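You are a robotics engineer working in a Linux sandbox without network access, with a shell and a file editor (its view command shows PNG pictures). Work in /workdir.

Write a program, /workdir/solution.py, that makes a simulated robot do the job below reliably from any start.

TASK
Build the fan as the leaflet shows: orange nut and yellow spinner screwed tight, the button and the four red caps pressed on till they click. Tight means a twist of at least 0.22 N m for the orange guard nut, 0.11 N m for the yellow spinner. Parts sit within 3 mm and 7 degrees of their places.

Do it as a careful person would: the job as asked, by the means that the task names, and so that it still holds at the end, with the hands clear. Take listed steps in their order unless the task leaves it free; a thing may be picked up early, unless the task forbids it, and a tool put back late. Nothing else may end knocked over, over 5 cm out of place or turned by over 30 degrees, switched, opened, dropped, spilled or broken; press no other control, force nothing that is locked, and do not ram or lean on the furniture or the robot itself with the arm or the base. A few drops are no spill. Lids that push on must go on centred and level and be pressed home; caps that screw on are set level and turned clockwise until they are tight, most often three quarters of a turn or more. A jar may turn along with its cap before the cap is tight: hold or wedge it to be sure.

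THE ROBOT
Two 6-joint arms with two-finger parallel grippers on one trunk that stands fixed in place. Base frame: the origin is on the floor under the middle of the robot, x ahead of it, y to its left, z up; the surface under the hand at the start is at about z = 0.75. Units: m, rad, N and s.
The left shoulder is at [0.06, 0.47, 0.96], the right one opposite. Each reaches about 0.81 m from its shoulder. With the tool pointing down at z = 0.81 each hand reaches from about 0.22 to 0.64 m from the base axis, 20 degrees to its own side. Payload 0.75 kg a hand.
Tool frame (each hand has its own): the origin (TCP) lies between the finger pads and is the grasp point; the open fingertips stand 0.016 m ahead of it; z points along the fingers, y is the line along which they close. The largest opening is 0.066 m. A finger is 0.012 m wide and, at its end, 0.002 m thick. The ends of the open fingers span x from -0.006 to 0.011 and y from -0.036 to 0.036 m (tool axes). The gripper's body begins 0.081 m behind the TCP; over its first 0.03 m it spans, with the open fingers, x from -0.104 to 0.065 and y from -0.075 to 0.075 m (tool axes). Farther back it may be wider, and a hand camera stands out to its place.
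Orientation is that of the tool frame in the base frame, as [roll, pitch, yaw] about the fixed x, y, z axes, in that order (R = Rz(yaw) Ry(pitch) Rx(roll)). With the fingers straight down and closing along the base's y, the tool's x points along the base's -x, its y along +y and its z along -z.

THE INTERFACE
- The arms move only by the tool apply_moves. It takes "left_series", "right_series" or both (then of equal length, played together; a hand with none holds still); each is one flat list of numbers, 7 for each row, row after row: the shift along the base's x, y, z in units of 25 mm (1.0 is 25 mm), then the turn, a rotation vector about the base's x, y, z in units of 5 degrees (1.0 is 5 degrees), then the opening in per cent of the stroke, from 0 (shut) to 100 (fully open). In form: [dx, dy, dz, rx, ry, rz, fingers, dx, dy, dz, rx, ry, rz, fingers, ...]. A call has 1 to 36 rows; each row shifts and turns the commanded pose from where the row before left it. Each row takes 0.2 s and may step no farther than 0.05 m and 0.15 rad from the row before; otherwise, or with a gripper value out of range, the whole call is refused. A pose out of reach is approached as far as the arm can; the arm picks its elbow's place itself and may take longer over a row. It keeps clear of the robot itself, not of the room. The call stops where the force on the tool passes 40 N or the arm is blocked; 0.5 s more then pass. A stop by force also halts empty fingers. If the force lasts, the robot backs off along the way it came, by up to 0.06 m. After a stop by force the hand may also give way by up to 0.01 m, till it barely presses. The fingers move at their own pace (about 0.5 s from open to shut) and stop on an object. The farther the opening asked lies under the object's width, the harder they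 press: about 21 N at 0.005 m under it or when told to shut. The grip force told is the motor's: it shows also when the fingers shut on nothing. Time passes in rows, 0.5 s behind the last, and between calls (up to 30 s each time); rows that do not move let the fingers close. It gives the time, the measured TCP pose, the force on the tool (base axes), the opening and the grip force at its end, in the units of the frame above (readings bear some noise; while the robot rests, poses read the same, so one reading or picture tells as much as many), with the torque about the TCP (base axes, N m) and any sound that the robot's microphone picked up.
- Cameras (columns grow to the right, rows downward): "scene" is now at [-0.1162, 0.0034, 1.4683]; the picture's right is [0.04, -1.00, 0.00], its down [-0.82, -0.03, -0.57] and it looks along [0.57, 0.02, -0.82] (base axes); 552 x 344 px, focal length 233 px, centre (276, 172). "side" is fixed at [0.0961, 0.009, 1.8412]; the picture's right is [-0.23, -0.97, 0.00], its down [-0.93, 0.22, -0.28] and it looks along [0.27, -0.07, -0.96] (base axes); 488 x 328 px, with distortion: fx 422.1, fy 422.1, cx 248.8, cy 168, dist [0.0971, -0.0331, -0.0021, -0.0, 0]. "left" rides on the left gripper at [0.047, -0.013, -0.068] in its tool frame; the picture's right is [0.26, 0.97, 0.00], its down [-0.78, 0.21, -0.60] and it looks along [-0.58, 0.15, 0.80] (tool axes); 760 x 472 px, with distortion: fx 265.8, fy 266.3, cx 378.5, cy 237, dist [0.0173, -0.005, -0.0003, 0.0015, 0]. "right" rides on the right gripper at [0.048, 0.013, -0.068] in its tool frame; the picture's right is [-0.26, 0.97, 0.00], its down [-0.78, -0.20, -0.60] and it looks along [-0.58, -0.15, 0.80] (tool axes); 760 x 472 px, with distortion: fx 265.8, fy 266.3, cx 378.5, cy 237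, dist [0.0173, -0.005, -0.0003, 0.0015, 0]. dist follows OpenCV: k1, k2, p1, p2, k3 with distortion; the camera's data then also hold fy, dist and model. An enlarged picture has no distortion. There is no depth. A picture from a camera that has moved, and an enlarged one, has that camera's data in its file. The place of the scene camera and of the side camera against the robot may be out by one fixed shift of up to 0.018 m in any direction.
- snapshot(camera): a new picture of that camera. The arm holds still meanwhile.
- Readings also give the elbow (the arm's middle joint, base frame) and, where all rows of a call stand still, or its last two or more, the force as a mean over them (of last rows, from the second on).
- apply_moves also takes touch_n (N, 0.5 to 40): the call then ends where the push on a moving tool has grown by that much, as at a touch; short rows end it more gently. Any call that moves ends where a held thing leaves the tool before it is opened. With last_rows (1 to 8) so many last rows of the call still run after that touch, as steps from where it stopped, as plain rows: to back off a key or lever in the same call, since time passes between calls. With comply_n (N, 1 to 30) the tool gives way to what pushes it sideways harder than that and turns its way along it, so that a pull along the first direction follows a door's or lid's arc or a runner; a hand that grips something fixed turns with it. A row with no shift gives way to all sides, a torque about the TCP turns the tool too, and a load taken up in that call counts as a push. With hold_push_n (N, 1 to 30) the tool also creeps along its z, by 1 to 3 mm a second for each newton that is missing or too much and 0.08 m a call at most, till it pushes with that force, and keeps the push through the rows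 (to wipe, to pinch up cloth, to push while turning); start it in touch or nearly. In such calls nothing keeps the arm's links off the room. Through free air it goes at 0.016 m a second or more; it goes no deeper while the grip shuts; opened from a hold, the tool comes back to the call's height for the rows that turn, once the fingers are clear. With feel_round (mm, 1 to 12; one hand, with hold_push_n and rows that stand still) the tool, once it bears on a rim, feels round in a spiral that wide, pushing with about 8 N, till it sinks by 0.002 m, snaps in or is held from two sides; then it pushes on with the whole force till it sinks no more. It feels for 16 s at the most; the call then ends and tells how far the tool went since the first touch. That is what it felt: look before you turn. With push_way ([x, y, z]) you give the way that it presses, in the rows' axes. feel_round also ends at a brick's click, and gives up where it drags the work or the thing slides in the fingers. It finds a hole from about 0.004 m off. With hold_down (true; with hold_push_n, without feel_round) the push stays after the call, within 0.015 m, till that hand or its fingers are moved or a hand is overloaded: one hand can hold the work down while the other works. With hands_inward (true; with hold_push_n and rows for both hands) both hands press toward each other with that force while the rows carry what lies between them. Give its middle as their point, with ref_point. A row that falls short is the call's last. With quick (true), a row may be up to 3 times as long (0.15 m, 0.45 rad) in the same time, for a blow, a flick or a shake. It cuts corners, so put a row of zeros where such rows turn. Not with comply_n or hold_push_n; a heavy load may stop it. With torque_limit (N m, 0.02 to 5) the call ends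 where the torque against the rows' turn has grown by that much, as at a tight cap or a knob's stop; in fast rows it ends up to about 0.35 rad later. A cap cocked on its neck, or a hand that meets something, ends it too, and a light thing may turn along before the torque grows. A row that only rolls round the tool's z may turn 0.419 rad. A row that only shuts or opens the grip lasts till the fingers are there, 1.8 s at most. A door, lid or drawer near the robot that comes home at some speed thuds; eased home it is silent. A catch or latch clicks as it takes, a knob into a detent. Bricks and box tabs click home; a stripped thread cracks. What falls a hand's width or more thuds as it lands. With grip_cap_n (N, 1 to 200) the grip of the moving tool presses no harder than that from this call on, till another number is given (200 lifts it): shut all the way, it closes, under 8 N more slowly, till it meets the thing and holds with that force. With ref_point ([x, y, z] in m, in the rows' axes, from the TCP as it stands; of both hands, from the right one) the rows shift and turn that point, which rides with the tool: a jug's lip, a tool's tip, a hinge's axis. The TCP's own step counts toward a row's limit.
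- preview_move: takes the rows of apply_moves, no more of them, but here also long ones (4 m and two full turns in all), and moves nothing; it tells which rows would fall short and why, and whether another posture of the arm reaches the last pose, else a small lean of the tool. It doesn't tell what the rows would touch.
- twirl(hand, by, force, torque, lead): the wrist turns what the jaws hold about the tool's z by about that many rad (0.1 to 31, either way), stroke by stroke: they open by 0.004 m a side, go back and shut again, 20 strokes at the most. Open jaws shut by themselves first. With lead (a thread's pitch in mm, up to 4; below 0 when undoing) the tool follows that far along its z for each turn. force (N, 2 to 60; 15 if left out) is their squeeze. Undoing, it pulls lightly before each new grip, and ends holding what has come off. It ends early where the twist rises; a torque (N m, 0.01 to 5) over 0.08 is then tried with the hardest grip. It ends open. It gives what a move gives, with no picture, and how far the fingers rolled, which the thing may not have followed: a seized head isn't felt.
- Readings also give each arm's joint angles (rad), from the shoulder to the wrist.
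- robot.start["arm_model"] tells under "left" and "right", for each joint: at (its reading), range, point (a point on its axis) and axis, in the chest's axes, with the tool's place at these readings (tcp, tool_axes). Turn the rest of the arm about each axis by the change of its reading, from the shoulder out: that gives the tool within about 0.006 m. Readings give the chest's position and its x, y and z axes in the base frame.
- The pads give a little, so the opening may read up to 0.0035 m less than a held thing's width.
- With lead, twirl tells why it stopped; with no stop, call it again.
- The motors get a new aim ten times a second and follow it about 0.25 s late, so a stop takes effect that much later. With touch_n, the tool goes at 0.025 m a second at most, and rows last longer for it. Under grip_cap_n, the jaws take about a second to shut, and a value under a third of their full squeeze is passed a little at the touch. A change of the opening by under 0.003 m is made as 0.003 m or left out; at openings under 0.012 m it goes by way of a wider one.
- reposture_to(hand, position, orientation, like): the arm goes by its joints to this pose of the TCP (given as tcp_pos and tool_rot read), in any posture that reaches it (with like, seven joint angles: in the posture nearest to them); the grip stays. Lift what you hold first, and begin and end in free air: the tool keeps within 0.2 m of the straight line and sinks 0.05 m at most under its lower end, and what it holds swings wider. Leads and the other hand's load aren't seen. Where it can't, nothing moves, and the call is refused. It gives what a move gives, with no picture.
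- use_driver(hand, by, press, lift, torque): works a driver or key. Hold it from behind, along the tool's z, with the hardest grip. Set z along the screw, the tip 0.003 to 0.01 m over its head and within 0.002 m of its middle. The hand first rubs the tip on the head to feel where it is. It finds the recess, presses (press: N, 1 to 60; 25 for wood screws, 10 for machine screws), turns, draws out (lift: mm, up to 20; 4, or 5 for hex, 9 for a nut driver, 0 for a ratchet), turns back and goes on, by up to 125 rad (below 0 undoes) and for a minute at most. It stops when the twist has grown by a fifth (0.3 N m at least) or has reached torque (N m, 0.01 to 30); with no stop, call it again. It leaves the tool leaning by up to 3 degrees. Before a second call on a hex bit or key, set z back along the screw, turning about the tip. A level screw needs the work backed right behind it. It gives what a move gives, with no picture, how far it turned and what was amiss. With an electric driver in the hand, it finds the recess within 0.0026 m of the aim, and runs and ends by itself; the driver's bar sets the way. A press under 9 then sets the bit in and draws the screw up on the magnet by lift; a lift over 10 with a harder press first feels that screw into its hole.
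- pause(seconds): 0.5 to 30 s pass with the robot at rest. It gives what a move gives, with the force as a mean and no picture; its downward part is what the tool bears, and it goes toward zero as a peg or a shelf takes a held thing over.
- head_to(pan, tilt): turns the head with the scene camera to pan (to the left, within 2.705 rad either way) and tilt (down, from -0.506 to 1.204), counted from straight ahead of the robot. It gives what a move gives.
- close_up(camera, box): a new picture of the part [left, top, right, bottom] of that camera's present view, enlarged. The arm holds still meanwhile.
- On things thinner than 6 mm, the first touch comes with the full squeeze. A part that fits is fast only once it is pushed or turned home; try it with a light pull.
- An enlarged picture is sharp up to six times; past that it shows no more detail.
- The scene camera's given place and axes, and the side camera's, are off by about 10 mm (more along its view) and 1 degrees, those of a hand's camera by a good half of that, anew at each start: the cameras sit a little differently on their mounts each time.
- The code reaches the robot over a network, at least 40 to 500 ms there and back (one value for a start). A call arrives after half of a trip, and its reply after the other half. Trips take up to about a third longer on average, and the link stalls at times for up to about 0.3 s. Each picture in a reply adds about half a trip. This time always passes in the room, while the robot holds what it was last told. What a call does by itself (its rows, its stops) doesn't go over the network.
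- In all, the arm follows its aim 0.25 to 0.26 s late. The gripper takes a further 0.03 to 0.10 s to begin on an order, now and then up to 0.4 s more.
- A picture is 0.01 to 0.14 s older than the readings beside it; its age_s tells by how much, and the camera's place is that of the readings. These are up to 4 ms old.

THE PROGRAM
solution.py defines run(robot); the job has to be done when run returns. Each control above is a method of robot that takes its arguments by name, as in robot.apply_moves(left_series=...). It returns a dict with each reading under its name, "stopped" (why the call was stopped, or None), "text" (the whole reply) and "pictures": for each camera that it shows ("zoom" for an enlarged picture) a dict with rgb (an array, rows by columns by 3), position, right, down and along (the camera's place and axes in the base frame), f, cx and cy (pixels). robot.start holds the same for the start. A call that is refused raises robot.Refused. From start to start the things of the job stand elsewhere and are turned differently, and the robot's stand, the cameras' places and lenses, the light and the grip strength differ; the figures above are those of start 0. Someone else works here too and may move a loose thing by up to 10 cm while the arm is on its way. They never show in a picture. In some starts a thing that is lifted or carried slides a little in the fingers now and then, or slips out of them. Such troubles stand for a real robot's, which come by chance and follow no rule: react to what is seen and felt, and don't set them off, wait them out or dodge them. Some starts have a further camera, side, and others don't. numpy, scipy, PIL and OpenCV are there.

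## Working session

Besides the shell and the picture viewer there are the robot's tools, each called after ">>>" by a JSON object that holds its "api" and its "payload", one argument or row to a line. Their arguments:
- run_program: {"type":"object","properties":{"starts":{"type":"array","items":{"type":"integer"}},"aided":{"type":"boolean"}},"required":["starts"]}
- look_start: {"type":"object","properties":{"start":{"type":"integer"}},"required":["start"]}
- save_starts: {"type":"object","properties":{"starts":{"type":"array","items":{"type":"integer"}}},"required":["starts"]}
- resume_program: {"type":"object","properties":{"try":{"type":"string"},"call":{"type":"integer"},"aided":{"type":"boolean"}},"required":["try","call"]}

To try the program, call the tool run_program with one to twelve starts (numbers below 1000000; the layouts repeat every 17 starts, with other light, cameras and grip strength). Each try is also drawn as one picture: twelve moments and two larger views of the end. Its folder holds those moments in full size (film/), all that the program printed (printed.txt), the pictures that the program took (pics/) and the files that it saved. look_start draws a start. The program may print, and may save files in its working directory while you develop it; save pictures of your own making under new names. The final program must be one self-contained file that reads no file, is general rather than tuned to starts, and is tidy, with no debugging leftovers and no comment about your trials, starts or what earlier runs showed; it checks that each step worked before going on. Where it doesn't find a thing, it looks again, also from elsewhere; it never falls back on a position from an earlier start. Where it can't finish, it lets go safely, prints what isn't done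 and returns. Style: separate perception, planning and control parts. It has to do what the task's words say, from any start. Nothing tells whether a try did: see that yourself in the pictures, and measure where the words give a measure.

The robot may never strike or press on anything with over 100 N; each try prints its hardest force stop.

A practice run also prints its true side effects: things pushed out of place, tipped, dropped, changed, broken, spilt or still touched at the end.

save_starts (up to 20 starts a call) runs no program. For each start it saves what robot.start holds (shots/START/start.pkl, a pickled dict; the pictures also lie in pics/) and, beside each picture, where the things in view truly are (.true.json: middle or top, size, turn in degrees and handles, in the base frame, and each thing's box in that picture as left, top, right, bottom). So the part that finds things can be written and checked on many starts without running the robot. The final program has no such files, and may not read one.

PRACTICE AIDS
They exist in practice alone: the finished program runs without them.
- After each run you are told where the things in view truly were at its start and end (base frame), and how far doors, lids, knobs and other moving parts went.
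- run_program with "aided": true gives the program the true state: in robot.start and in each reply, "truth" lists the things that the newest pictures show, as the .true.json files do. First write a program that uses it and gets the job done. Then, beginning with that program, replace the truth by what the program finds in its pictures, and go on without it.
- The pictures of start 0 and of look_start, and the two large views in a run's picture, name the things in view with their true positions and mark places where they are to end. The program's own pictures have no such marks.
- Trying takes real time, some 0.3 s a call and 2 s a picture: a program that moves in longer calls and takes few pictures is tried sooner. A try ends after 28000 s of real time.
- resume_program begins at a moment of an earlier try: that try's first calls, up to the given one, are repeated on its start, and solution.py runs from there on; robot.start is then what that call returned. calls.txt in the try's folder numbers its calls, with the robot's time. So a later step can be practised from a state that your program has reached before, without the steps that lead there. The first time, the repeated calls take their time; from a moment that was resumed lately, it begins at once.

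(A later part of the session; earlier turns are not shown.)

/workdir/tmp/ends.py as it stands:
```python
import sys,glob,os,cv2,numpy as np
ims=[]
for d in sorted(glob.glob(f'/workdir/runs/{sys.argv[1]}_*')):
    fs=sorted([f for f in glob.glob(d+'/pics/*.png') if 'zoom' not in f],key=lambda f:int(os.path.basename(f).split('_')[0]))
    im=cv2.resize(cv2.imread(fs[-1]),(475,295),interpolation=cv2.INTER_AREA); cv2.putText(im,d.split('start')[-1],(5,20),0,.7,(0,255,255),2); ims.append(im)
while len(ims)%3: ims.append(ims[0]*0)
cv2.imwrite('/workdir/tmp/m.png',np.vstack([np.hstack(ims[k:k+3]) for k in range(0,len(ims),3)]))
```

>>> {"api": "run_program", "payload": {
  "starts": [131,132,133,134,135,136,137,138,139,140,141,142]
}}

```text
start 131: the program ran to its end; ended at 1128 s after 792 calls; force stops 0; side effects: none; picture: runs/084_start131/film.png
truly, at the start (base frame, m): fan foot with motor middle [0.537, 0.164, 0.835], turned -90.0 degrees; rear guard middle [0.5, 0.46, 0.785], turned -90.0 degrees; blue propeller middle [0.37, 0.315, 0.771], turned -90.0 degrees; front guard middle [0.548, -0.225, 0.784], turned 32.0 degrees; black push button middle [0.298, -0.019, 0.766], turned 140.0 degrees; orange guard nut middle [0.544, -0.009, 0.764], turned -71.0 degrees; yellow spinner middle [0.358, 0.002, 0.768], turned 33.0 degrees; red guard cap middle [0.34, 0.091, 0.766], turned -11.0 degrees; red guard cap middle [0.302, -0.165, 0.766], turned -111.0 degrees; red guard cap middle [0.322, -0.228, 0.766], turned 70.0 degrees; red guard cap middle [0.369, -0.103, 0.766], turned 162.0 degrees; fan parts board middle [0.445, 0.16, 0.754], turned -90.0 degrees
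truly, at the end (base frame, m): fan foot with motor middle [0.387, 0.059, 0.835], turned -59.0 degrees; rear guard middle [0.414, 0.073, 0.88], turned -150.0 degrees; blue propeller middle [0.414, 0.073, 0.888], turned 158.0 degrees; front guard middle [0.415, 0.073, 0.922], turned 121.0 degrees; black push button middle [0.328, 0.022, 0.788], turned 132.0 degrees; orange guard nut middle [0.413, 0.073, 0.862], turned 37.0 degrees; yellow spinner middle [0.413, 0.073, 0.913], turned 76.0 degrees; red guard cap middle [0.51, 0.048, 0.908], turned -172.0 degrees; red guard cap middle [0.389, -0.023, 0.908], turned -170.0 degrees; red guard cap middle [0.318, 0.098, 0.908], turned -139.0 degrees; red guard cap middle [0.439, 0.169, 0.908], turned -169.0 degrees; clothes peg jaw middle [0.5, -0.529, 0.86], turned to -0.0 degrees (shut 0.0, open 18.0); clothes peg middle [0.511, -0.529, 0.86], turned -89.0 degrees; clothes peg middle [0.499, -0.618, 0.86], turned -85.0 degrees; clothes peg jaw middle [0.538, -0.529, 0.86], turned to -0.0 degrees (shut 0.0, open 18.0); clothes peg middle [0.549, -0.529, 0.86], turned -92.0 degrees
truly, parts that move: clothes peg jaw turns from 0 (shut) to 18 (open) degrees: -0 at the start, -0 to -0 on the way, -0 at the end; clothes peg jaw turns from 0 (shut) to 18 (open) degrees: -0 at the start, -0 to -0 on the way, -0 at the end; clothes peg jaw turns from 0 (shut) to 18 (open) degrees: -0 at the start, -0 to -0 on the way, -0 at the end; clothes peg jaw turns from 0 (shut) to 18 (open) degrees: -0 at the start, -0 to -0 on the way, -0 at the end; clothes peg jaw turns from 0 (shut) to 18 (open) degrees: -0 at the start, -0 to -0 on the way, -0 at the end; clothes peg jaw turns from 0 (shut) to 18 (open) degrees: -0 at the start, -0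 to -0 on the way, -0 at the end; clothes peg jaw turns from 0 (shut) to 18 (open) degrees: -0 at the start, -0 to -0 on the way, -0 at the end; tumble dryer water tank slides from 0 (shut) to 200 (open) mm: 0 at the start, 0 to 0 on the way, 0 at the end
The fan is built.

start 132: the program ran to its end; ended at 1144 s after 814 calls; force stops 0; side effects: none; picture: runs/084_start132/film.png
truly, at the start (base frame, m): fan foot with motor middle [0.455, 0.161, 0.835], turned -90.0 degrees; rear guard middle [0.5, 0.46, 0.785], turned -90.0 degrees; blue propeller middle [0.37, 0.315, 0.771], turned -90.0 degrees; front guard middle [0.52, -0.147, 0.785], turned 100.0 degrees; black push button middle [0.301, -0.046, 0.766], turned 148.0 degrees; orange guard nut middle [0.558, 0.009, 0.764], turned 4.0 degrees; yellow spinner middle [0.298, 0.194, 0.768], turned 65.0 degrees; red guard cap middle [0.431, -0.013, 0.766], turned 4.0 degrees; red guard cap middle [0.379, -0.075, 0.766], turned -42.0 degrees; red guard cap middle [0.365, -0.186, 0.766], turned -137.0 degrees; red guard cap middle [0.333, -0.271, 0.759], turned -74.0 degrees; fan parts board middle [0.445, 0.16, 0.754], turned -90.0 degrees
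truly, at the end (base frame, m): fan foot with motor middle [0.316, -0.003, 0.835], turned -135.0 degrees; rear guard middle [0.335, -0.024, 0.879], turned 45.0 degrees; blue propeller middle [0.336, -0.023, 0.888], turned -24.0 degrees; front guard middle [0.335, -0.024, 0.922], turned 45.0 degrees; black push button middle [0.265, 0.046, 0.786], turned -42.0 degrees; orange guard nut middle [0.336, -0.024, 0.862], turned -151.0 degrees; yellow spinner middle [0.335, -0.024, 0.913], turned 165.0 degrees; red guard cap middle [0.236, -0.024, 0.906], turned 6.0 degrees; red guard cap middle [0.434, -0.024, 0.908], turned 141.0 degrees; red guard cap middle [0.335, 0.075, 0.906], turned -165.0 degrees; red guard cap middle [0.335, -0.123, 0.908], turned -13.0 degrees; clothes peg jaw middle [0.5, -0.529, 0.86], turned to -0.0 degrees (shut 0.0, open 18.0); clothes peg middle [0.511, -0.529, 0.86], turned -89.0 degrees; clothes peg middle [0.499, -0.618, 0.86], turned -85.0 degrees; clothes peg jaw middle [0.539, -0.529, 0.86], turned to -0.0 degrees (shut 0.0, open 18.0); clothes peg middle [0.549, -0.529, 0.86], turned -92.0 degrees
truly, parts that move: clothes peg jaw turns from 0 (shut) to 18 (open) degrees: -0 at the start, -0 to -0 on the way, -0 at the end; clothes peg jaw turns from 0 (shut) to 18 (open) degrees: -0 at the start, -0 to -0 on the way, -0 at the end; clothes peg jaw turns from 0 (shut) to 18 (open) degrees: -0 at the start, -0 to -0 on the way, -0 at the end; clothes peg jaw turns from 0 (shut) to 18 (open) degrees: -0 at the start, -0 to -0 on the way, -0 at the end; clothes peg jaw turns from 0 (shut) to 18 (open) degrees: -0 at the start, -0 to -0 on the way, -0 at the end; clothes peg jaw turns from 0 (shut) to 18 (open) degrees: -0 at the start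, -0 to -0 on the way, -0 at the end; tumble dryer water tank slides from 0 (shut) to 200 (open) mm: 0 at the start, 0 to 0 on the way, 0 at the end
The fan is built.

start 133: the program ran to its end; ended at 972 s after 685 calls; force stops 0; side effects: none; picture: runs/084_start133/film.png
truly, at the start (base frame, m): fan foot with motor middle [0.455, 0.111, 0.835], turned -90.0 degrees; rear guard middle [0.498, 0.49, 0.785], turned -170.0 degrees; blue propeller middle [0.453, 0.288, 0.771], turned -164.0 degrees; front guard middle [0.534, -0.271, 0.784], turned -152.0 degrees; black push button middle [0.417, -0.074, 0.766], turned 16.0 degrees; orange guard nut middle [0.582, -0.105, 0.764], turned -153.0 degrees; yellow spinner middle [0.353, -0.067, 0.768], turned 25.0 degrees; red guard cap middle [0.299, -0.149, 0.766], turned 30.0 degrees; red guard cap middle [0.477, -0.12, 0.766], turned -101.0 degrees; red guard cap middle [0.512, -0.111, 0.766], turned 91.0 degrees; red guard cap middle [0.329, -0.263, 0.766], turned -45.0 degrees; fan parts board middle [0.445, 0.11, 0.754], turned -90.0 degrees
truly, at the end (base frame, m): fan foot with motor middle [0.332, 0.109, 0.835], turned -123.0 degrees; rear guard middle [0.355, 0.092, 0.879], turned 147.0 degrees; blue propeller middle [0.356, 0.092, 0.888], turned 159.0 degrees; front guard middle [0.355, 0.093, 0.922], turned -33.0 degrees; black push button middle [0.273, 0.145, 0.786], turned 51.0 degrees; orange guard nut middle [0.356, 0.092, 0.862], turned -153.0 degrees; yellow spinner middle [0.356, 0.092, 0.913], turned -1.0 degrees; red guard cap middle [0.452, 0.112, 0.908], turned -53.0 degrees; red guard cap middle [0.375, -0.005, 0.908], turned -33.0 degrees; red guard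 cap middle [0.258, 0.072, 0.906], turned 75.0 degrees; red guard cap middle [0.335, 0.189, 0.906], turned -145.0 degrees; clothes peg jaw middle [0.5, -0.579, 0.86], turned to -0.0 degrees (shut 0.0, open 18.0); clothes peg middle [0.511, -0.579, 0.86], turned -89.0 degrees; clothes peg jaw middle [0.539, -0.579, 0.86], turned to -0.0 degrees (shut 0.0, open 18.0); clothes peg middle [0.499, -0.668, 0.86], turned -85.0 degrees; clothes peg middle [0.549, -0.579, 0.86], turned -92.0 degrees
truly, parts that move: clothes peg jaw turns from 0 (shut) to 18 (open) degrees: -0 at the start, -0 to -0 on the way, -0 at the end; clothes peg jaw turns from 0 (shut) to 18 (open) degrees: -0 at the start, -0 to -0 on the way, -0 at the end; clothes peg jaw turns from 0 (shut) to 18 (open) degrees: -0 at the start, -0 to -0 on the way, -0 at the end; tumble dryer water tank slides from 0 (shut) to 200 (open) mm: 0 at the start, 0 to 0 on the way, 0 at the end; clothes peg jaw turns from 0 (shut) to 18 (open) degrees: -0 at the start, -0 to -0 on the way, -0 at the end; clothes peg jaw turns from 0 (shut) to 18 (open) degrees: -0 at the start, -0 to -0 on the way, -0 at the end; clothes peg jaw turns from 0 (shut) to 18 (open) degrees: -0 at the start, -0 to -0 on the way, -0 at the end; clothes peg jaw turns from 0 (shut) to 18 (open) degrees: -0 at the start, -0 to -0 on the way, -0 at the end
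The fan is built.

start 134: the program ran to its end; ended at 1082 s after 757 calls; force stops 0; side effects: none; picture: runs/084_start134/film.png
truly, at the start (base frame, m): fan foot with motor middle [0.455, 0.061, 0.835], turned -90.0 degrees; rear guard middle [0.5, 0.405, 0.785], turned 176.0 degrees; blue propeller middle [0.37, 0.215, 0.771], turned -90.0 degrees; front guard middle [0.53, -0.258, 0.785], turned 14.0 degrees; black push button middle [0.295, -0.254, 0.766], turned 145.0 degrees; orange guard nut middle [0.569, -0.093, 0.764], turned -20.0 degrees; yellow spinner middle [0.359, -0.057, 0.768], turned 53.0 degrees; red guard cap middle [0.292, 0.078, 0.766], turned 100.0 degrees; red guard cap middle [0.336, -0.349, 0.759], turned -91.0 degrees; red guard cap middle [0.377, -0.197, 0.766], turned 92.0 degrees; red guard cap middle [0.376, -0.281, 0.766], turned -18.0 degrees; fan parts board middle [0.445, 0.06, 0.754], turned -90.0 degrees
truly, at the end (base frame, m): fan foot with motor middle [0.347, -0.03, 0.835], turned -117.0 degrees; rear guard middle [0.372, -0.044, 0.88], turned 153.0 degrees; blue propeller middle [0.372, -0.045, 0.888], turned 140.0 degrees; front guard middle [0.372, -0.044, 0.922], turned 63.0 degrees; black push button middle [0.283, 0.001, 0.788], turned 0.0 degrees; orange guard nut middle [0.372, -0.045, 0.862], turned -8.0 degrees; yellow spinner middle [0.372, -0.045, 0.913], turned 79.0 degrees; red guard cap middle [0.342, 0.05, 0.908], turned 85.0 degrees; red guard cap middle [0.402, -0.138, 0.908], turned 1.0 degrees; red guard cap middle [0.466, -0.014, 0.908], turned 33.0 degrees; red guard cap middle [0.278, -0.074, 0.908], turned -27.0 degrees; clothes peg jaw middle [0.5, -0.629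, 0.86], turned to -0.0 degrees (shut 0.0, open 18.0); clothes peg middle [0.511, -0.629, 0.86], turned -89.0 degrees; clothes peg jaw middle [0.539, -0.629, 0.86], turned to -0.0 degrees (shut 0.0, open 18.0); clothes peg middle [0.549, -0.629, 0.86], turned -92.0 degrees; clothes peg middle [0.499, -0.718, 0.86], turned -85.0 degrees
truly, parts that move: clothes peg jaw turns from 0 (shut) to 18 (open) degrees: -0 at the start, -0 to -0 on the way, -0 at the end; clothes peg jaw turns from 0 (shut) to 18 (open) degrees: -0 at the start, -0 to -0 on the way, -0 at the end; clothes peg jaw turns from 0 (shut) to 18 (open) degrees: -0 at the start, -0 to -0 on the way, -0 at the end; clothes peg jaw turns from 0 (shut) to 18 (open) degrees: -0 at the start, -0 to -0 on the way, -0 at the end; clothes peg jaw turns from 0 (shut) to 18 (open) degrees: -0 at the start, -0 to -0 on the way, -0 at the end; tumble dryer water tank slides from 0 (shut) to 200 (open) mm: 0 at the start, 0 to 0 on the way, 0 at the end
Setback: the button is not where it was.
The fan is built.

start 135: the program ran to its end; ended at 1255 s after 781 calls; force stops 0; side effects: none; picture: runs/084_start135/film.png
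truly, at the start (base frame, m): fan foot with motor middle [0.456, 0.011, 0.835], turned -90.0 degrees; rear guard middle [0.5, 0.31, 0.785], turned -90.0 degrees; blue propeller middle [0.37, 0.165, 0.771], turned -90.0 degrees; front guard middle [0.539, -0.327, 0.785], turned -7.0 degrees; black push button middle [0.328, -0.014, 0.766], turned 74.0 degrees; orange guard nut middle [0.607, -0.137, 0.763], turned 80.0 degrees; yellow spinner middle [0.35, -0.153, 0.768], turned 159.0 degrees; red guard cap middle [0.313, 0.028, 0.766], turned 91.0 degrees; red guard cap middle [0.387, -0.426, 0.759], turned 113.0 degrees; red guard cap middle [0.376, -0.272, 0.766], turned -94.0 degrees; red guard cap middle [0.306, -0.22, 0.766], turned -36.0 degrees; fan parts board middle [0.445, 0.01, 0.754], turned -90.0 degrees; desk fan leaflet middle [0.753, -0.025, 0.883], turned -90.0 degrees
truly, at the end (base frame, m): fan foot with motor middle [0.353, -0.013, 0.835], turned -113.0 degrees; rear guard middle [0.38, -0.026, 0.88], turned -114.0 degrees; blue propeller middle [0.38, -0.026, 0.888], turned -51.0 degrees; front guard middle [0.38, -0.025, 0.922], turned 66.0 degrees; black push button middle [0.288, 0.014, 0.788], turned 60.0 degrees; orange guard nut middle [0.38, -0.026, 0.862], turned -52.0 degrees; yellow spinner middle [0.38, -0.026, 0.913], turned 56.0 degrees; red guard cap middle [0.344, 0.067, 0.908], turned 81.0 degrees; red guard cap middle [0.416, -0.118, 0.908], turned 35.0 degrees; red guard cap middle [0.288, -0.061, 0.908], turned -98.0 degrees; red guard cap middle [0.472, 0.01, 0.908], turned 172.0 degrees; clothes peg jaw middle [0.5, -0.679, 0.86], turned to -0.0 degrees (shut 0.0, open 18.0); clothes peg middle [0.511, -0.679, 0.86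], turned -89.0 degrees; clothes peg jaw middle [0.538, -0.679, 0.86], turned to -0.0 degrees (shut 0.0, open 18.0); clothes peg middle [0.549, -0.679, 0.86], turned -92.0 degrees; clothes peg middle [0.499, -0.768, 0.86], turned -85.0 degrees
truly, parts that move: clothes peg jaw turns from 0 (shut) to 18 (open) degrees: -0 at the start, -0 to -0 on the way, -0 at the end; clothes peg jaw turns from 0 (shut) to 18 (open) degrees: -0 at the start, -0 to -0 on the way, -0 at the end; clothes peg jaw turns from 0 (shut) to 18 (open) degrees: -0 at the start, -0 to -0 on the way, -0 at the end; clothes peg jaw turns from 0 (shut) to 18 (open) degrees: -0 at the start, -0 to -0 on the way, -0 at the end; clothes peg jaw turns from 0 (shut) to 18 (open) degrees: -0 at the start, -0 to -0 on the way, -0 at the end; tumble dryer water tank slides from 0 (shut) to 200 (open) mm: 0 at the start, 0 to 0 on the way, 0 at the end
The fan is built.

start 136: the program ran to its end; ended at 1292 s after 749 calls; force stops 0; side effects: none; picture: runs/084_start136/film.png
truly, at the start (base frame, m): fan foot with motor middle [0.523, -0.029, 0.835], turned -69.0 degrees; rear guard middle [0.5, 0.31, 0.785], turned -90.0 degrees; blue propeller middle [0.37, 0.165, 0.771], turned -90.0 degrees; front guard middle [0.471, -0.379, 0.785], turned -17.0 degrees; black push button middle [0.455, -0.199, 0.766], turned 150.0 degrees; orange guard nut middle [0.57, -0.19, 0.764], turned 85.0 degrees; yellow spinner middle [0.291, -0.168, 0.768], turned 87.0 degrees; red guard cap middle [0.275, -0.148, 0.758], turned 86.0 degrees; red guard cap middle [0.311, -0.371, 0.766], turned 111.0 degrees; red guard cap middle [0.39, -0.234, 0.766], turned 35.0 degrees; red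 guard cap middle [0.314, -0.29, 0.766], turned 68.0 degrees; fan parts board middle [0.445, 0.01, 0.754], turned -90.0 degrees; clothes peg jaw middle [0.5, -0.679, 0.86], turned to -0.0 degrees (shut 0.0, open 18.0); clothes peg middle [0.511, -0.679, 0.86], turned -89.0 degrees
truly, at the end (base frame, m): fan foot with motor middle [0.35, -0.058, 0.835], turned -111.0 degrees; rear guard middle [0.377, -0.07, 0.88], turned -111.0 degrees; blue propeller middle [0.377, -0.07, 0.888], turned -54.0 degrees; front guard middle [0.377, -0.069, 0.922], turned 69.0 degrees; black push button middle [0.284, -0.034, 0.788], turned -116.0 degrees; orange guard nut middle [0.377, -0.07, 0.862], turned 51.0 degrees; yellow spinner middle [0.377, -0.07, 0.913], turned -137.0 degrees; red guard cap middle [0.287, -0.11, 0.908], turned -58.0 degrees; red guard cap middle [0.468, -0.029, 0.908], turned -59.0 degrees; red guard cap middle [0.337, 0.021, 0.908], turned 61.0 degrees; red guard cap middle [0.418, -0.16, 0.908], turned 168.0 degrees; clothes peg jaw middle [0.5, -0.679, 0.86], turned to -0.0 degrees (shut 0.0, open 18.0); clothes peg middle [0.511, -0.679, 0.86], turned -89.0 degrees; clothes peg jaw middle [0.538, -0.679, 0.86], turned to -0.0 degrees (shut 0.0, open 18.0); clothes peg middle [0.549, -0.679, 0.86], turned -92.0 degrees; clothes peg jaw middle [0.488, -0.769, 0.86], turned to -0.0 degrees (shut 0.0, open 18.0)
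truly, parts that move: clothes peg jaw turns from 0 (shut) to 18 (open) degrees: -0 at the start, -0 to -0 on the way, -0 at the end; clothes peg jaw turns from 0 (shut) to 18 (open) degrees: -0 at the start, -0 to -0 on the way, -0 at the end; clothes peg jaw turns from 0 (shut) to 18 (open) degrees: -0 at the start, -0 to -0 on the way, -0 at the end; clothes peg jaw turns from 0 (shut) to 18 (open) degrees: -0 at the start, -0 to -0 on the way, -0 at the end; clothes peg jaw turns from 0 (shut) to 18 (open) degrees: -0 at the start, -0 to -0 on the way, -0 at the end; tumble dryer water tank slides from 0 (shut) to 200 (open) mm: 0 at the start, 0 to 0 on the way, 0 at the end
The fan is built.

start 137: the program ran to its end; ended at 1207 s after 878 calls; force stops 0; side effects: none; picture: runs/084_start137/film.png
truly, at the start (base frame, m): fan foot with motor middle [0.571, 0.133, 0.835], turned 93.0 degrees; rear guard middle [0.55, 0.46, 0.785], turned -90.0 degrees; blue propeller middle [0.42, 0.315, 0.771], turned -90.0 degrees; front guard middle [0.55, -0.14, 0.785], turned -90.0 degrees; black push button middle [0.343, 0.2, 0.766], turned 128.0 degrees; orange guard nut middle [0.585, 0.018, 0.764], turned 38.0 degrees; yellow spinner middle [0.343, -0.16, 0.768], turned -38.0 degrees; red guard cap middle [0.319, -0.048, 0.758], turned 94.0 degrees; red guard cap middle [0.474, -0.284, 0.759], turned 68.0 degrees; red guard cap middle [0.378, -0.098, 0.766], turned -32.0 degrees; red guard cap middle [0.418, -0.171, 0.766], turned -108.0 degrees; fan parts board middle [0.495, 0.16, 0.754], turned -90.0 degrees
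truly, at the end (base frame, m): fan foot with motor middle [0.433, 0.06, 0.835], turned 65.0 degrees; rear guard middle [0.407, 0.074, 0.88], turned -115.0 degrees; blue propeller middle [0.408, 0.074, 0.888], turned -119.0 degrees; front guard middle [0.408, 0.073, 0.922], turned -25.0 degrees; black push button middle [0.498, 0.031, 0.788], turned 171.0 degrees; orange guard nut middle [0.407, 0.074, 0.862], turned 51.0 degrees; yellow spinner middle [0.407, 0.074, 0.913], turned -170.0 degrees; red guard cap middle [0.5, 0.107, 0.908], turned -97.0 degrees; red guard cap middle [0.314, 0.04, 0.908], turned -113.0 degrees; red guard cap middle [0.374, 0.167, 0.908], turned -88.0 degrees; red guard cap middle [0.441, -0.02, 0.908], turned 138.0 degrees; clothes peg jaw middle [0.55, -0.529, 0.86], turned to -0.0 degrees (shut 0.0, open 18.0); clothes peg middle [0.561, -0.529, 0.86], turned -89.0 degrees; clothes peg middle [0.549, -0.618, 0.86], turned -85.0 degrees; clothes peg jaw middle [0.588, -0.529, 0.86], turned to -0.0 degrees (shut 0.0, open 18.0); clothes peg middle [0.599, -0.529, 0.86], turned -92.0 degrees
truly, parts that move: clothes peg jaw turns from 0 (shut) to 18 (open) degrees: -0 at the start, -0 to -0 on the way, -0 at the end; clothes peg jaw turns from 0 (shut) to 18 (open) degrees: -0 at the start, -0 to -0 on the way, -0 at the end; clothes peg jaw turns from 0 (shut) to 18 (open) degrees: -0 at the start, -0 to -0 on the way, -0 at the end; clothes peg jaw turns from 0 (shut) to 18 (open) degrees: -0 at the start, -0 to -0 on the way, -0 at the end; clothes peg jaw turns from 0 (shut) to 18 (open) degrees: -0 at the start, -0 to -0 on the way, -0 at the end; clothes peg jaw turns from 0 (shut) to 18 (open) degrees: -0 at the start, -0 to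 -0 on the way, -0 at the end; tumble dryer water tank slides from 0 (shut) to 200 (open) mm: 0 at the start, 0 to 0 on the way, 0 at the end
The fan is built.

start 138: the program ran to its end; ended at 1440 s after 892 calls; force stops 0; side effects: none; picture: runs/084_start138/film.png
truly, at the start (base frame, m): fan foot with motor middle [0.506, 0.161, 0.835], turned -90.0 degrees; rear guard middle [0.55, 0.46, 0.785], turned -90.0 degrees; blue propeller middle [0.42, 0.315, 0.771], turned -90.0 degrees; front guard middle [0.573, -0.183, 0.785], turned 72.0 degrees; black push button middle [0.328, -0.122, 0.762], turned -11.0 degrees; orange guard nut middle [0.554, -0.015, 0.764], turned 88.0 degrees; yellow spinner middle [0.451, -0.019, 0.768], turned 38.0 degrees; red guard cap middle [0.368, 0.051, 0.766], turned 97.0 degrees; red guard cap middle [0.354, -0.255, 0.759], turned -13.0 degrees; red guard cap middle [0.422, -0.144, 0.766], turned 178.0 degrees; red guard cap middle [0.428, -0.237, 0.766], turned -65.0 degrees; fan parts board middle [0.495, 0.16, 0.754], turned -90.0 degrees
truly, at the end (base frame, m): fan foot with motor middle [0.38, -0.051, 0.834], turned -81.0 degrees; rear guard middle [0.408, -0.048, 0.879], turned -81.0 degrees; blue propeller middle [0.408, -0.048, 0.888], turned 132.0 degrees; front guard middle [0.407, -0.048, 0.922], turned 99.0 degrees; black push button middle [0.312, -0.064, 0.786], turned 111.0 degrees; orange guard nut middle [0.409, -0.048, 0.862], turned -21.0 degrees; yellow spinner middle [0.408, -0.048, 0.913], turned -14.0 degrees; red guard cap middle [0.466, 0.032, 0.908], turned -57.0 degrees; red guard cap middle [0.488, -0.106, 0.909], turned 117.0 degrees; red guard cap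 middle [0.328, 0.011, 0.906], turned 57.0 degrees; red guard cap middle [0.35, -0.128, 0.906], turned -21.0 degrees; clothes peg jaw middle [0.55, -0.529, 0.86], turned to -0.0 degrees (shut 0.0, open 18.0); clothes peg middle [0.561, -0.529, 0.86], turned -89.0 degrees; clothes peg middle [0.549, -0.618, 0.86], turned -85.0 degrees; clothes peg jaw middle [0.588, -0.529, 0.86], turned to -0.0 degrees (shut 0.0, open 18.0); clothes peg middle [0.599, -0.529, 0.86], turned -92.0 degrees
truly, parts that move: clothes peg jaw turns from 0 (shut) to 18 (open) degrees: -0 at the start, -0 to -0 on the way, -0 at the end; clothes peg jaw turns from 0 (shut) to 18 (open) degrees: -0 at the start, -0 to -0 on the way, -0 at the end; clothes peg jaw turns from 0 (shut) to 18 (open) degrees: -0 at the start, -0 to -0 on the way, -0 at the end; clothes peg jaw turns from 0 (shut) to 18 (open) degrees: -0 at the start, -0 to -0 on the way, -0 at the end; tumble dryer water tank slides from 0 (shut) to 200 (open) mm: 0 at the start, 0 to 0 on the way, 0 at the end; clothes peg jaw turns from 0 (shut) to 18 (open) degrees: -0 at the start, -0 to -0 on the way, -0 at the end; clothes peg jaw turns from 0 (shut) to 18 (open) degrees: -0 at the start, -0 to -0 on the way, -0 at the end
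Setback: the nut is not where it was.
The fan is built.

start 139: the program ran to its end; ended at 1230 s after 859 calls; force stops 0; side effects: none; picture: runs/084_start139/film.png
truly, at the start (base frame, m): fan foot with motor middle [0.504, 0.065, 0.835], turned -90.0 degrees; rear guard middle [0.548, 0.363, 0.785], turned -90.0 degrees; blue propeller middle [0.418, 0.218, 0.771], turned -90.0 degrees; front guard middle [0.572, -0.277, 0.785], turned 94.0 degrees; black push button middle [0.355, 0.096, 0.766], turned -53.0 degrees; orange guard nut middle [0.626, -0.085, 0.764], turned -125.0 degrees; yellow spinner middle [0.375, -0.058, 0.768], turned -64.0 degrees; red guard cap middle [0.329, -0.35, 0.759], turned -158.0 degrees; red guard cap middle [0.355, -0.191, 0.766], turned -153.0 degrees; red guard cap middle [0.442, -0.319, 0.766], turned 178.0 degrees; red guard cap middle [0.399, -0.313, 0.766], turned 8.0 degrees; fan parts board middle [0.494, 0.063, 0.754], turned -90.0 degrees
truly, at the end (base frame, m): fan foot with motor middle [0.374, -0.022, 0.835], turned -150.0 degrees; rear guard middle [0.388, -0.048, 0.88], turned 120.0 degrees; blue propeller middle [0.388, -0.048, 0.888], turned -59.0 degrees; front guard middle [0.387, -0.049, 0.922], turned 30.0 degrees; black push button middle [0.337, 0.039, 0.788], turned -171.0 degrees; orange guard nut middle [0.388, -0.048, 0.862], turned 142.0 degrees; yellow spinner middle [0.388, -0.048, 0.913], turned -151.0 degrees; red guard cap middle [0.483, -0.073, 0.908], turned -6.0 degrees; red guard cap middle [0.413, 0.048, 0.908], turned 146.0 degrees; red guard cap middle [0.292, -0.023, 0.908], turned 156.0 degrees; red guard cap middle [0.363, -0.144, 0.908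], turned 50.0 degrees; clothes peg jaw middle [0.55, -0.629, 0.86], turned to -0.0 degrees (shut 0.0, open 18.0); clothes peg middle [0.561, -0.629, 0.86], turned -89.0 degrees; clothes peg jaw middle [0.589, -0.629, 0.86], turned to -0.0 degrees (shut 0.0, open 18.0); clothes peg middle [0.599, -0.629, 0.86], turned -92.0 degrees; clothes peg jaw middle [0.582, -0.715, 0.86], turned to -0.0 degrees (shut 0.0, open 18.0)
truly, parts that move: clothes peg jaw turns from 0 (shut) to 18 (open) degrees: -0 at the start, -0 to -0 on the way, -0 at the end; clothes peg jaw turns from 0 (shut) to 18 (open) degrees: -0 at the start, -0 to -0 on the way, -0 at the end; clothes peg jaw turns from 0 (shut) to 18 (open) degrees: -0 at the start, -0 to -0 on the way, -0 at the end; clothes peg jaw turns from 0 (shut) to 18 (open) degrees: -0 at the start, -0 to -0 on the way, -0 at the end; tumble dryer water tank slides from 0 (shut) to 200 (open) mm: 0 at the start, 0 to 0 on the way, 0 at the end; clothes peg jaw turns from 0 (shut) to 18 (open) degrees: -0 at the start, -0 to -0 on the way, -0 at the end
The fan is built.

start 140: the program ran to its end; ended at 1174 s after 774 calls; force stops 0; side effects: none; picture: runs/084_start140/film.png
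truly, at the start (base frame, m): fan foot with motor middle [0.537, 0.087, 0.835], turned 96.0 degrees; rear guard middle [0.496, 0.5, 0.785], turned -175.0 degrees; blue propeller middle [0.37, 0.265, 0.771], turned -90.0 degrees; front guard middle [0.51, -0.21, 0.785], turned 144.0 degrees; black push button middle [0.282, -0.082, 0.763], turned 0.0 degrees; orange guard nut middle [0.543, -0.03, 0.764], turned -18.0 degrees; yellow spinner middle [0.306, 0.034, 0.768], turned 176.0 degrees; red guard cap middle [0.359, 0.158, 0.766], turned -150.0 degrees; red guard cap middle [0.306, -0.304, 0.758], turned -12.0 degrees; red guard cap middle [0.324, -0.145, 0.766], turned -147.0 degrees; red guard cap middle [0.35, -0.323, 0.759], turned -161.0 degrees; fan parts board middle [0.445, 0.11, 0.754], turned -90.0 degrees; clothes peg jaw middle [0.5, -0.579, 0.86], turned to -0.0 degrees (shut 0.0, open 18.0); clothes peg middle [0.511, -0.579, 0.86], turned -89.0 degrees; clothes peg jaw middle [0.538, -0.579, 0.86], turned to -0.0 degrees (shut 0.0, open 18.0)
truly, at the end (base frame, m): fan foot with motor middle [0.391, 0.049, 0.835], turned 33.0 degrees; rear guard middle [0.376, 0.074, 0.88], turned 123.0 degrees; blue propeller middle [0.376, 0.074, 0.888], turned -155.0 degrees; front guard middle [0.377, 0.074, 0.922], turned -147.0 degrees; black push button middle [0.43, -0.01, 0.788], turned -130.0 degrees; orange guard nut middle [0.376, 0.074, 0.862], turned -54.0 degrees; yellow spinner middle [0.376, 0.074, 0.913], turned -128.0 degrees; red guard cap middle [0.473, 0.053, 0.908], turned 10.0 degrees; red guard cap middle [0.355, -0.023, 0.908], turned -44.0 degrees; red guard cap middle [0.398, 0.171, 0.908], turned 162.0 degrees; red guard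 cap middle [0.28, 0.095, 0.908], turned 23.0 degrees; clothes peg jaw middle [0.5, -0.579, 0.86], turned to -0.0 degrees (shut 0.0, open 18.0); clothes peg middle [0.511, -0.579, 0.86], turned -89.0 degrees; clothes peg jaw middle [0.538, -0.579, 0.86], turned to -0.0 degrees (shut 0.0, open 18.0); clothes peg middle [0.549, -0.579, 0.86], turned -92.0 degrees; clothes peg jaw middle [0.532, -0.665, 0.86], turned to -0.0 degrees (shut 0.0, open 18.0)
truly, parts that move: clothes peg jaw turns from 0 (shut) to 18 (open) degrees: -0 at the start, -0 to -0 on the way, -0 at the end; clothes peg jaw turns from 0 (shut) to 18 (open) degrees: -0 at the start, -0 to -0 on the way, -0 at the end; clothes peg jaw turns from 0 (shut) to 18 (open) degrees: -0 at the start, -0 to -0 on the way, -0 at the end; clothes peg jaw turns from 0 (shut) to 18 (open) degrees: -0 at the start, -0 to -0 on the way, -0 at the end; clothes peg jaw turns from 0 (shut) to 18 (open) degrees: -0 at the start, -0 to -0 on the way, -0 at the end; clothes peg jaw turns from 0 (shut) to 18 (open) degrees: -0 at the start, -0 to -0 on the way, -0 at the end; clothes peg jaw turns from 0 (shut) to 18 (open) degrees: -0 at the start, -0 to -0 on the way, -0 at the end; tumble dryer water tank slides from 0 (shut) to 200 (open) mm: 0 at the start, 0 to 0 on the way, 0 at the end
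The fan is built.

start 141: the program ran to its end; ended at 2154 s after 1195 calls; force stops 0; side effects: none; picture: runs/084_start141/film.png
truly, at the start (base frame, m): fan foot with motor middle [0.53, 0.045, 0.835], turned -88.0 degrees; rear guard middle [0.6, 0.36, 0.785], turned -90.0 degrees; blue propeller middle [0.47, 0.215, 0.771], turned -90.0 degrees; front guard middle [0.6, -0.24, 0.785], turned -90.0 degrees; black push button middle [0.412, -0.086, 0.766], turned 163.0 degrees; orange guard nut middle [0.67, -0.108, 0.764], turned 105.0 degrees; yellow spinner middle [0.572, -0.115, 0.768], turned -73.0 degrees; red guard cap middle [0.396, -0.299, 0.766], turned 127.0 degrees; red guard cap middle [0.439, -0.306, 0.766], turned 59.0 degrees; red guard cap middle [0.486, -0.261, 0.766], turned -147.0 degrees; red guard cap middle [0.474, -0.204, 0.766], turned 80.0 degrees; fan parts board middle [0.545, 0.06, 0.754], turned -90.0 degrees
truly, at the end (base frame, m): fan foot with motor middle [0.43, -0.102, 0.834], turned -69.0 degrees; rear guard middle [0.458, -0.093, 0.879], turned -71.0 degrees; blue propeller middle [0.458, -0.094, 0.888], turned -159.0 degrees; front guard middle [0.458, -0.094, 0.922], turned -71.0 degrees; black push button middle [0.366, -0.128, 0.786], turned 139.0 degrees; orange guard nut middle [0.458, -0.093, 0.862], turned -7.0 degrees; yellow spinner middle [0.457, -0.094, 0.913], turned 13.0 degrees; red guard cap middle [0.546, -0.137, 0.908], turned -82.0 degrees; red guard cap middle [0.414, -0.182, 0.906], turned 106.0 degrees; red guard cap middle [0.501, -0.005, 0.908], turned 117.0 degrees; red guard cap middle [0.369, -0.05, 0.906], turned -51.0 degrees; clothes peg middle [0.611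, -0.629, 0.86], turned -89.0 degrees; clothes peg jaw middle [0.638, -0.629, 0.86], turned to -0.0 degrees (shut 0.0, open 18.0); clothes peg middle [0.649, -0.629, 0.86], turned -92.0 degrees; clothes peg jaw middle [0.632, -0.715, 0.86], turned to -0.0 degrees (shut 0.0, open 18.0)
truly, parts that move: clothes peg jaw turns from 0 (shut) to 18 (open) degrees: -0 at the start, -0 to -0 on the way, -0 at the end; clothes peg jaw turns from 0 (shut) to 18 (open) degrees: -0 at the start, -0 to -0 on the way, -0 at the end; clothes peg jaw turns from 0 (shut) to 18 (open) degrees: -0 at the start, -0 to -0 on the way, -0 at the end; clothes peg jaw turns from 0 (shut) to 18 (open) degrees: -0 at the start, -0 to -0 on the way, -0 at the end; tumble dryer water tank slides from 0 (shut) to 200 (open) mm: 0 at the start, 0 to 0 on the way, 0 at the end; clothes peg jaw turns from 0 (shut) to 18 (open) degrees: -0 at the start, -0 to -0 on the way, -0 at the end
Setback: the fan is not where it was.
Setback: the propeller does not go onto its seat.
Setback: the left arm stopped: out of reach.
Setback: the propeller does not go onto its seat.
The fan is built.

start 142: the program ran to its end; ended at 1191 s after 738 calls; force stops 0; side effects: none; picture: runs/084_start142/film.png
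truly, at the start (base frame, m): fan foot with motor middle [0.456, -0.039, 0.835], turned -90.0 degrees; rear guard middle [0.544, 0.177, 0.785], turned 1.0 degrees; blue propeller middle [0.37, 0.115, 0.771], turned -90.0 degrees; front guard middle [0.473, -0.449, 0.785], turned -76.0 degrees; black push button middle [0.296, -0.074, 0.766], turned 90.0 degrees; orange guard nut middle [0.515, -0.185, 0.764], turned -90.0 degrees; yellow spinner middle [0.3, -0.12, 0.768], turned 160.0 degrees; red guard cap middle [0.302, -0.23, 0.766], turned -114.0 degrees; red guard cap middle [0.424, -0.306, 0.766], turned -49.0 degrees; red guard cap middle [0.306, -0.434, 0.766], turned 41.0 degrees; red guard cap middle [0.315, -0.476, 0.759], turned -70.0 degrees; fan parts board middle [0.445, -0.04, 0.754], turned -90.0 degrees
truly, at the end (base frame, m): fan foot with motor middle [0.329, -0.053, 0.835], turned -126.0 degrees; rear guard middle [0.351, -0.072, 0.879], turned -129.0 degrees; blue propeller middle [0.352, -0.072, 0.888], turned -45.0 degrees; front guard middle [0.352, -0.071, 0.922], turned -39.0 degrees; black push button middle [0.272, -0.013, 0.786], turned 110.0 degrees; orange guard nut middle [0.351, -0.072, 0.862], turned -64.0 degrees; yellow spinner middle [0.351, -0.071, 0.913], turned 135.0 degrees; red guard cap middle [0.34, 0.027, 0.906], turned -80.0 degrees; red guard cap middle [0.252, -0.082, 0.906], turned -62.0 degrees; red guard cap middle [0.362, -0.17, 0.908], turned 121.0 degrees; red guard cap middle [0.449, -0.061, 0.908], turned 116.0 degrees; clothes peg jaw middle [0.5, -0.729, 0.86], turned to -0.0 degrees (shut 0.0, open 18.0); clothes peg middle [0.511, -0.729, 0.86], turned -89.0 degrees; clothes peg jaw middle [0.538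, -0.729, 0.86], turned to -0.0 degrees (shut 0.0, open 18.0); clothes peg middle [0.549, -0.729, 0.86], turned -92.0 degrees; clothes peg jaw middle [0.583, -0.73, 0.86], turned to -0.0 degrees (shut 0.0, open 18.0)
truly, parts that move: clothes peg jaw turns from 0 (shut) to 18 (open) degrees: -0 at the start, -0 to -0 on the way, -0 at the end; clothes peg jaw turns from 0 (shut) to 18 (open) degrees: -0 at the start, -0 to -0 on the way, -0 at the end; clothes peg jaw turns from 0 (shut) to 18 (open) degrees: -0 at the start, -0 to -0 on the way, -0 at the end; tumble dryer water tank slides from 0 (shut) to 200 (open) mm: 0 at the start, 0 to 0 on the way, 0 at the end
Setback: the rear guard is not on its seat.
The fan is built.
```

```bash
cd /workdir && python tmp/ends.py 084 && for d in runs/084_*; do echo $d $(tr '\n' '|' < $d/printed.txt); done; grep -il "crack\|thud" runs/084_*/calls.txt; head -5 runs/084_start141/calls.txt
```

```text
runs/084_start131 The fan is built.|
runs/084_start132 The fan is built.|
runs/084_start133 The fan is built.|
runs/084_start134 Setback: the button is not where it was.|The fan is built.|
runs/084_start135 The fan is built.|
runs/084_start136 The fan is built.|
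runs/084_start137 The fan is built.|
runs/084_start138 Setback: the nut is not where it was.|The fan is built.|
runs/084_start139 The fan is built.|
runs/084_start140 The fan is built.|
runs/084_start141 Setback: the fan is not where it was.|Setback: the propeller does not go onto its seat.|Setback: the left arm stopped: out of reach.|Setback: the propeller does not go onto its seat.|The fan is built.|
runs/084_start142 Setback: the rear guard is not on its seat.|The fan is built.|
1 0.9 s reposture_to
2 6.0 s apply_moves
3 7.1 s reposture_to
4 11.5 s apply_moves
5 13.0 s head_to
```

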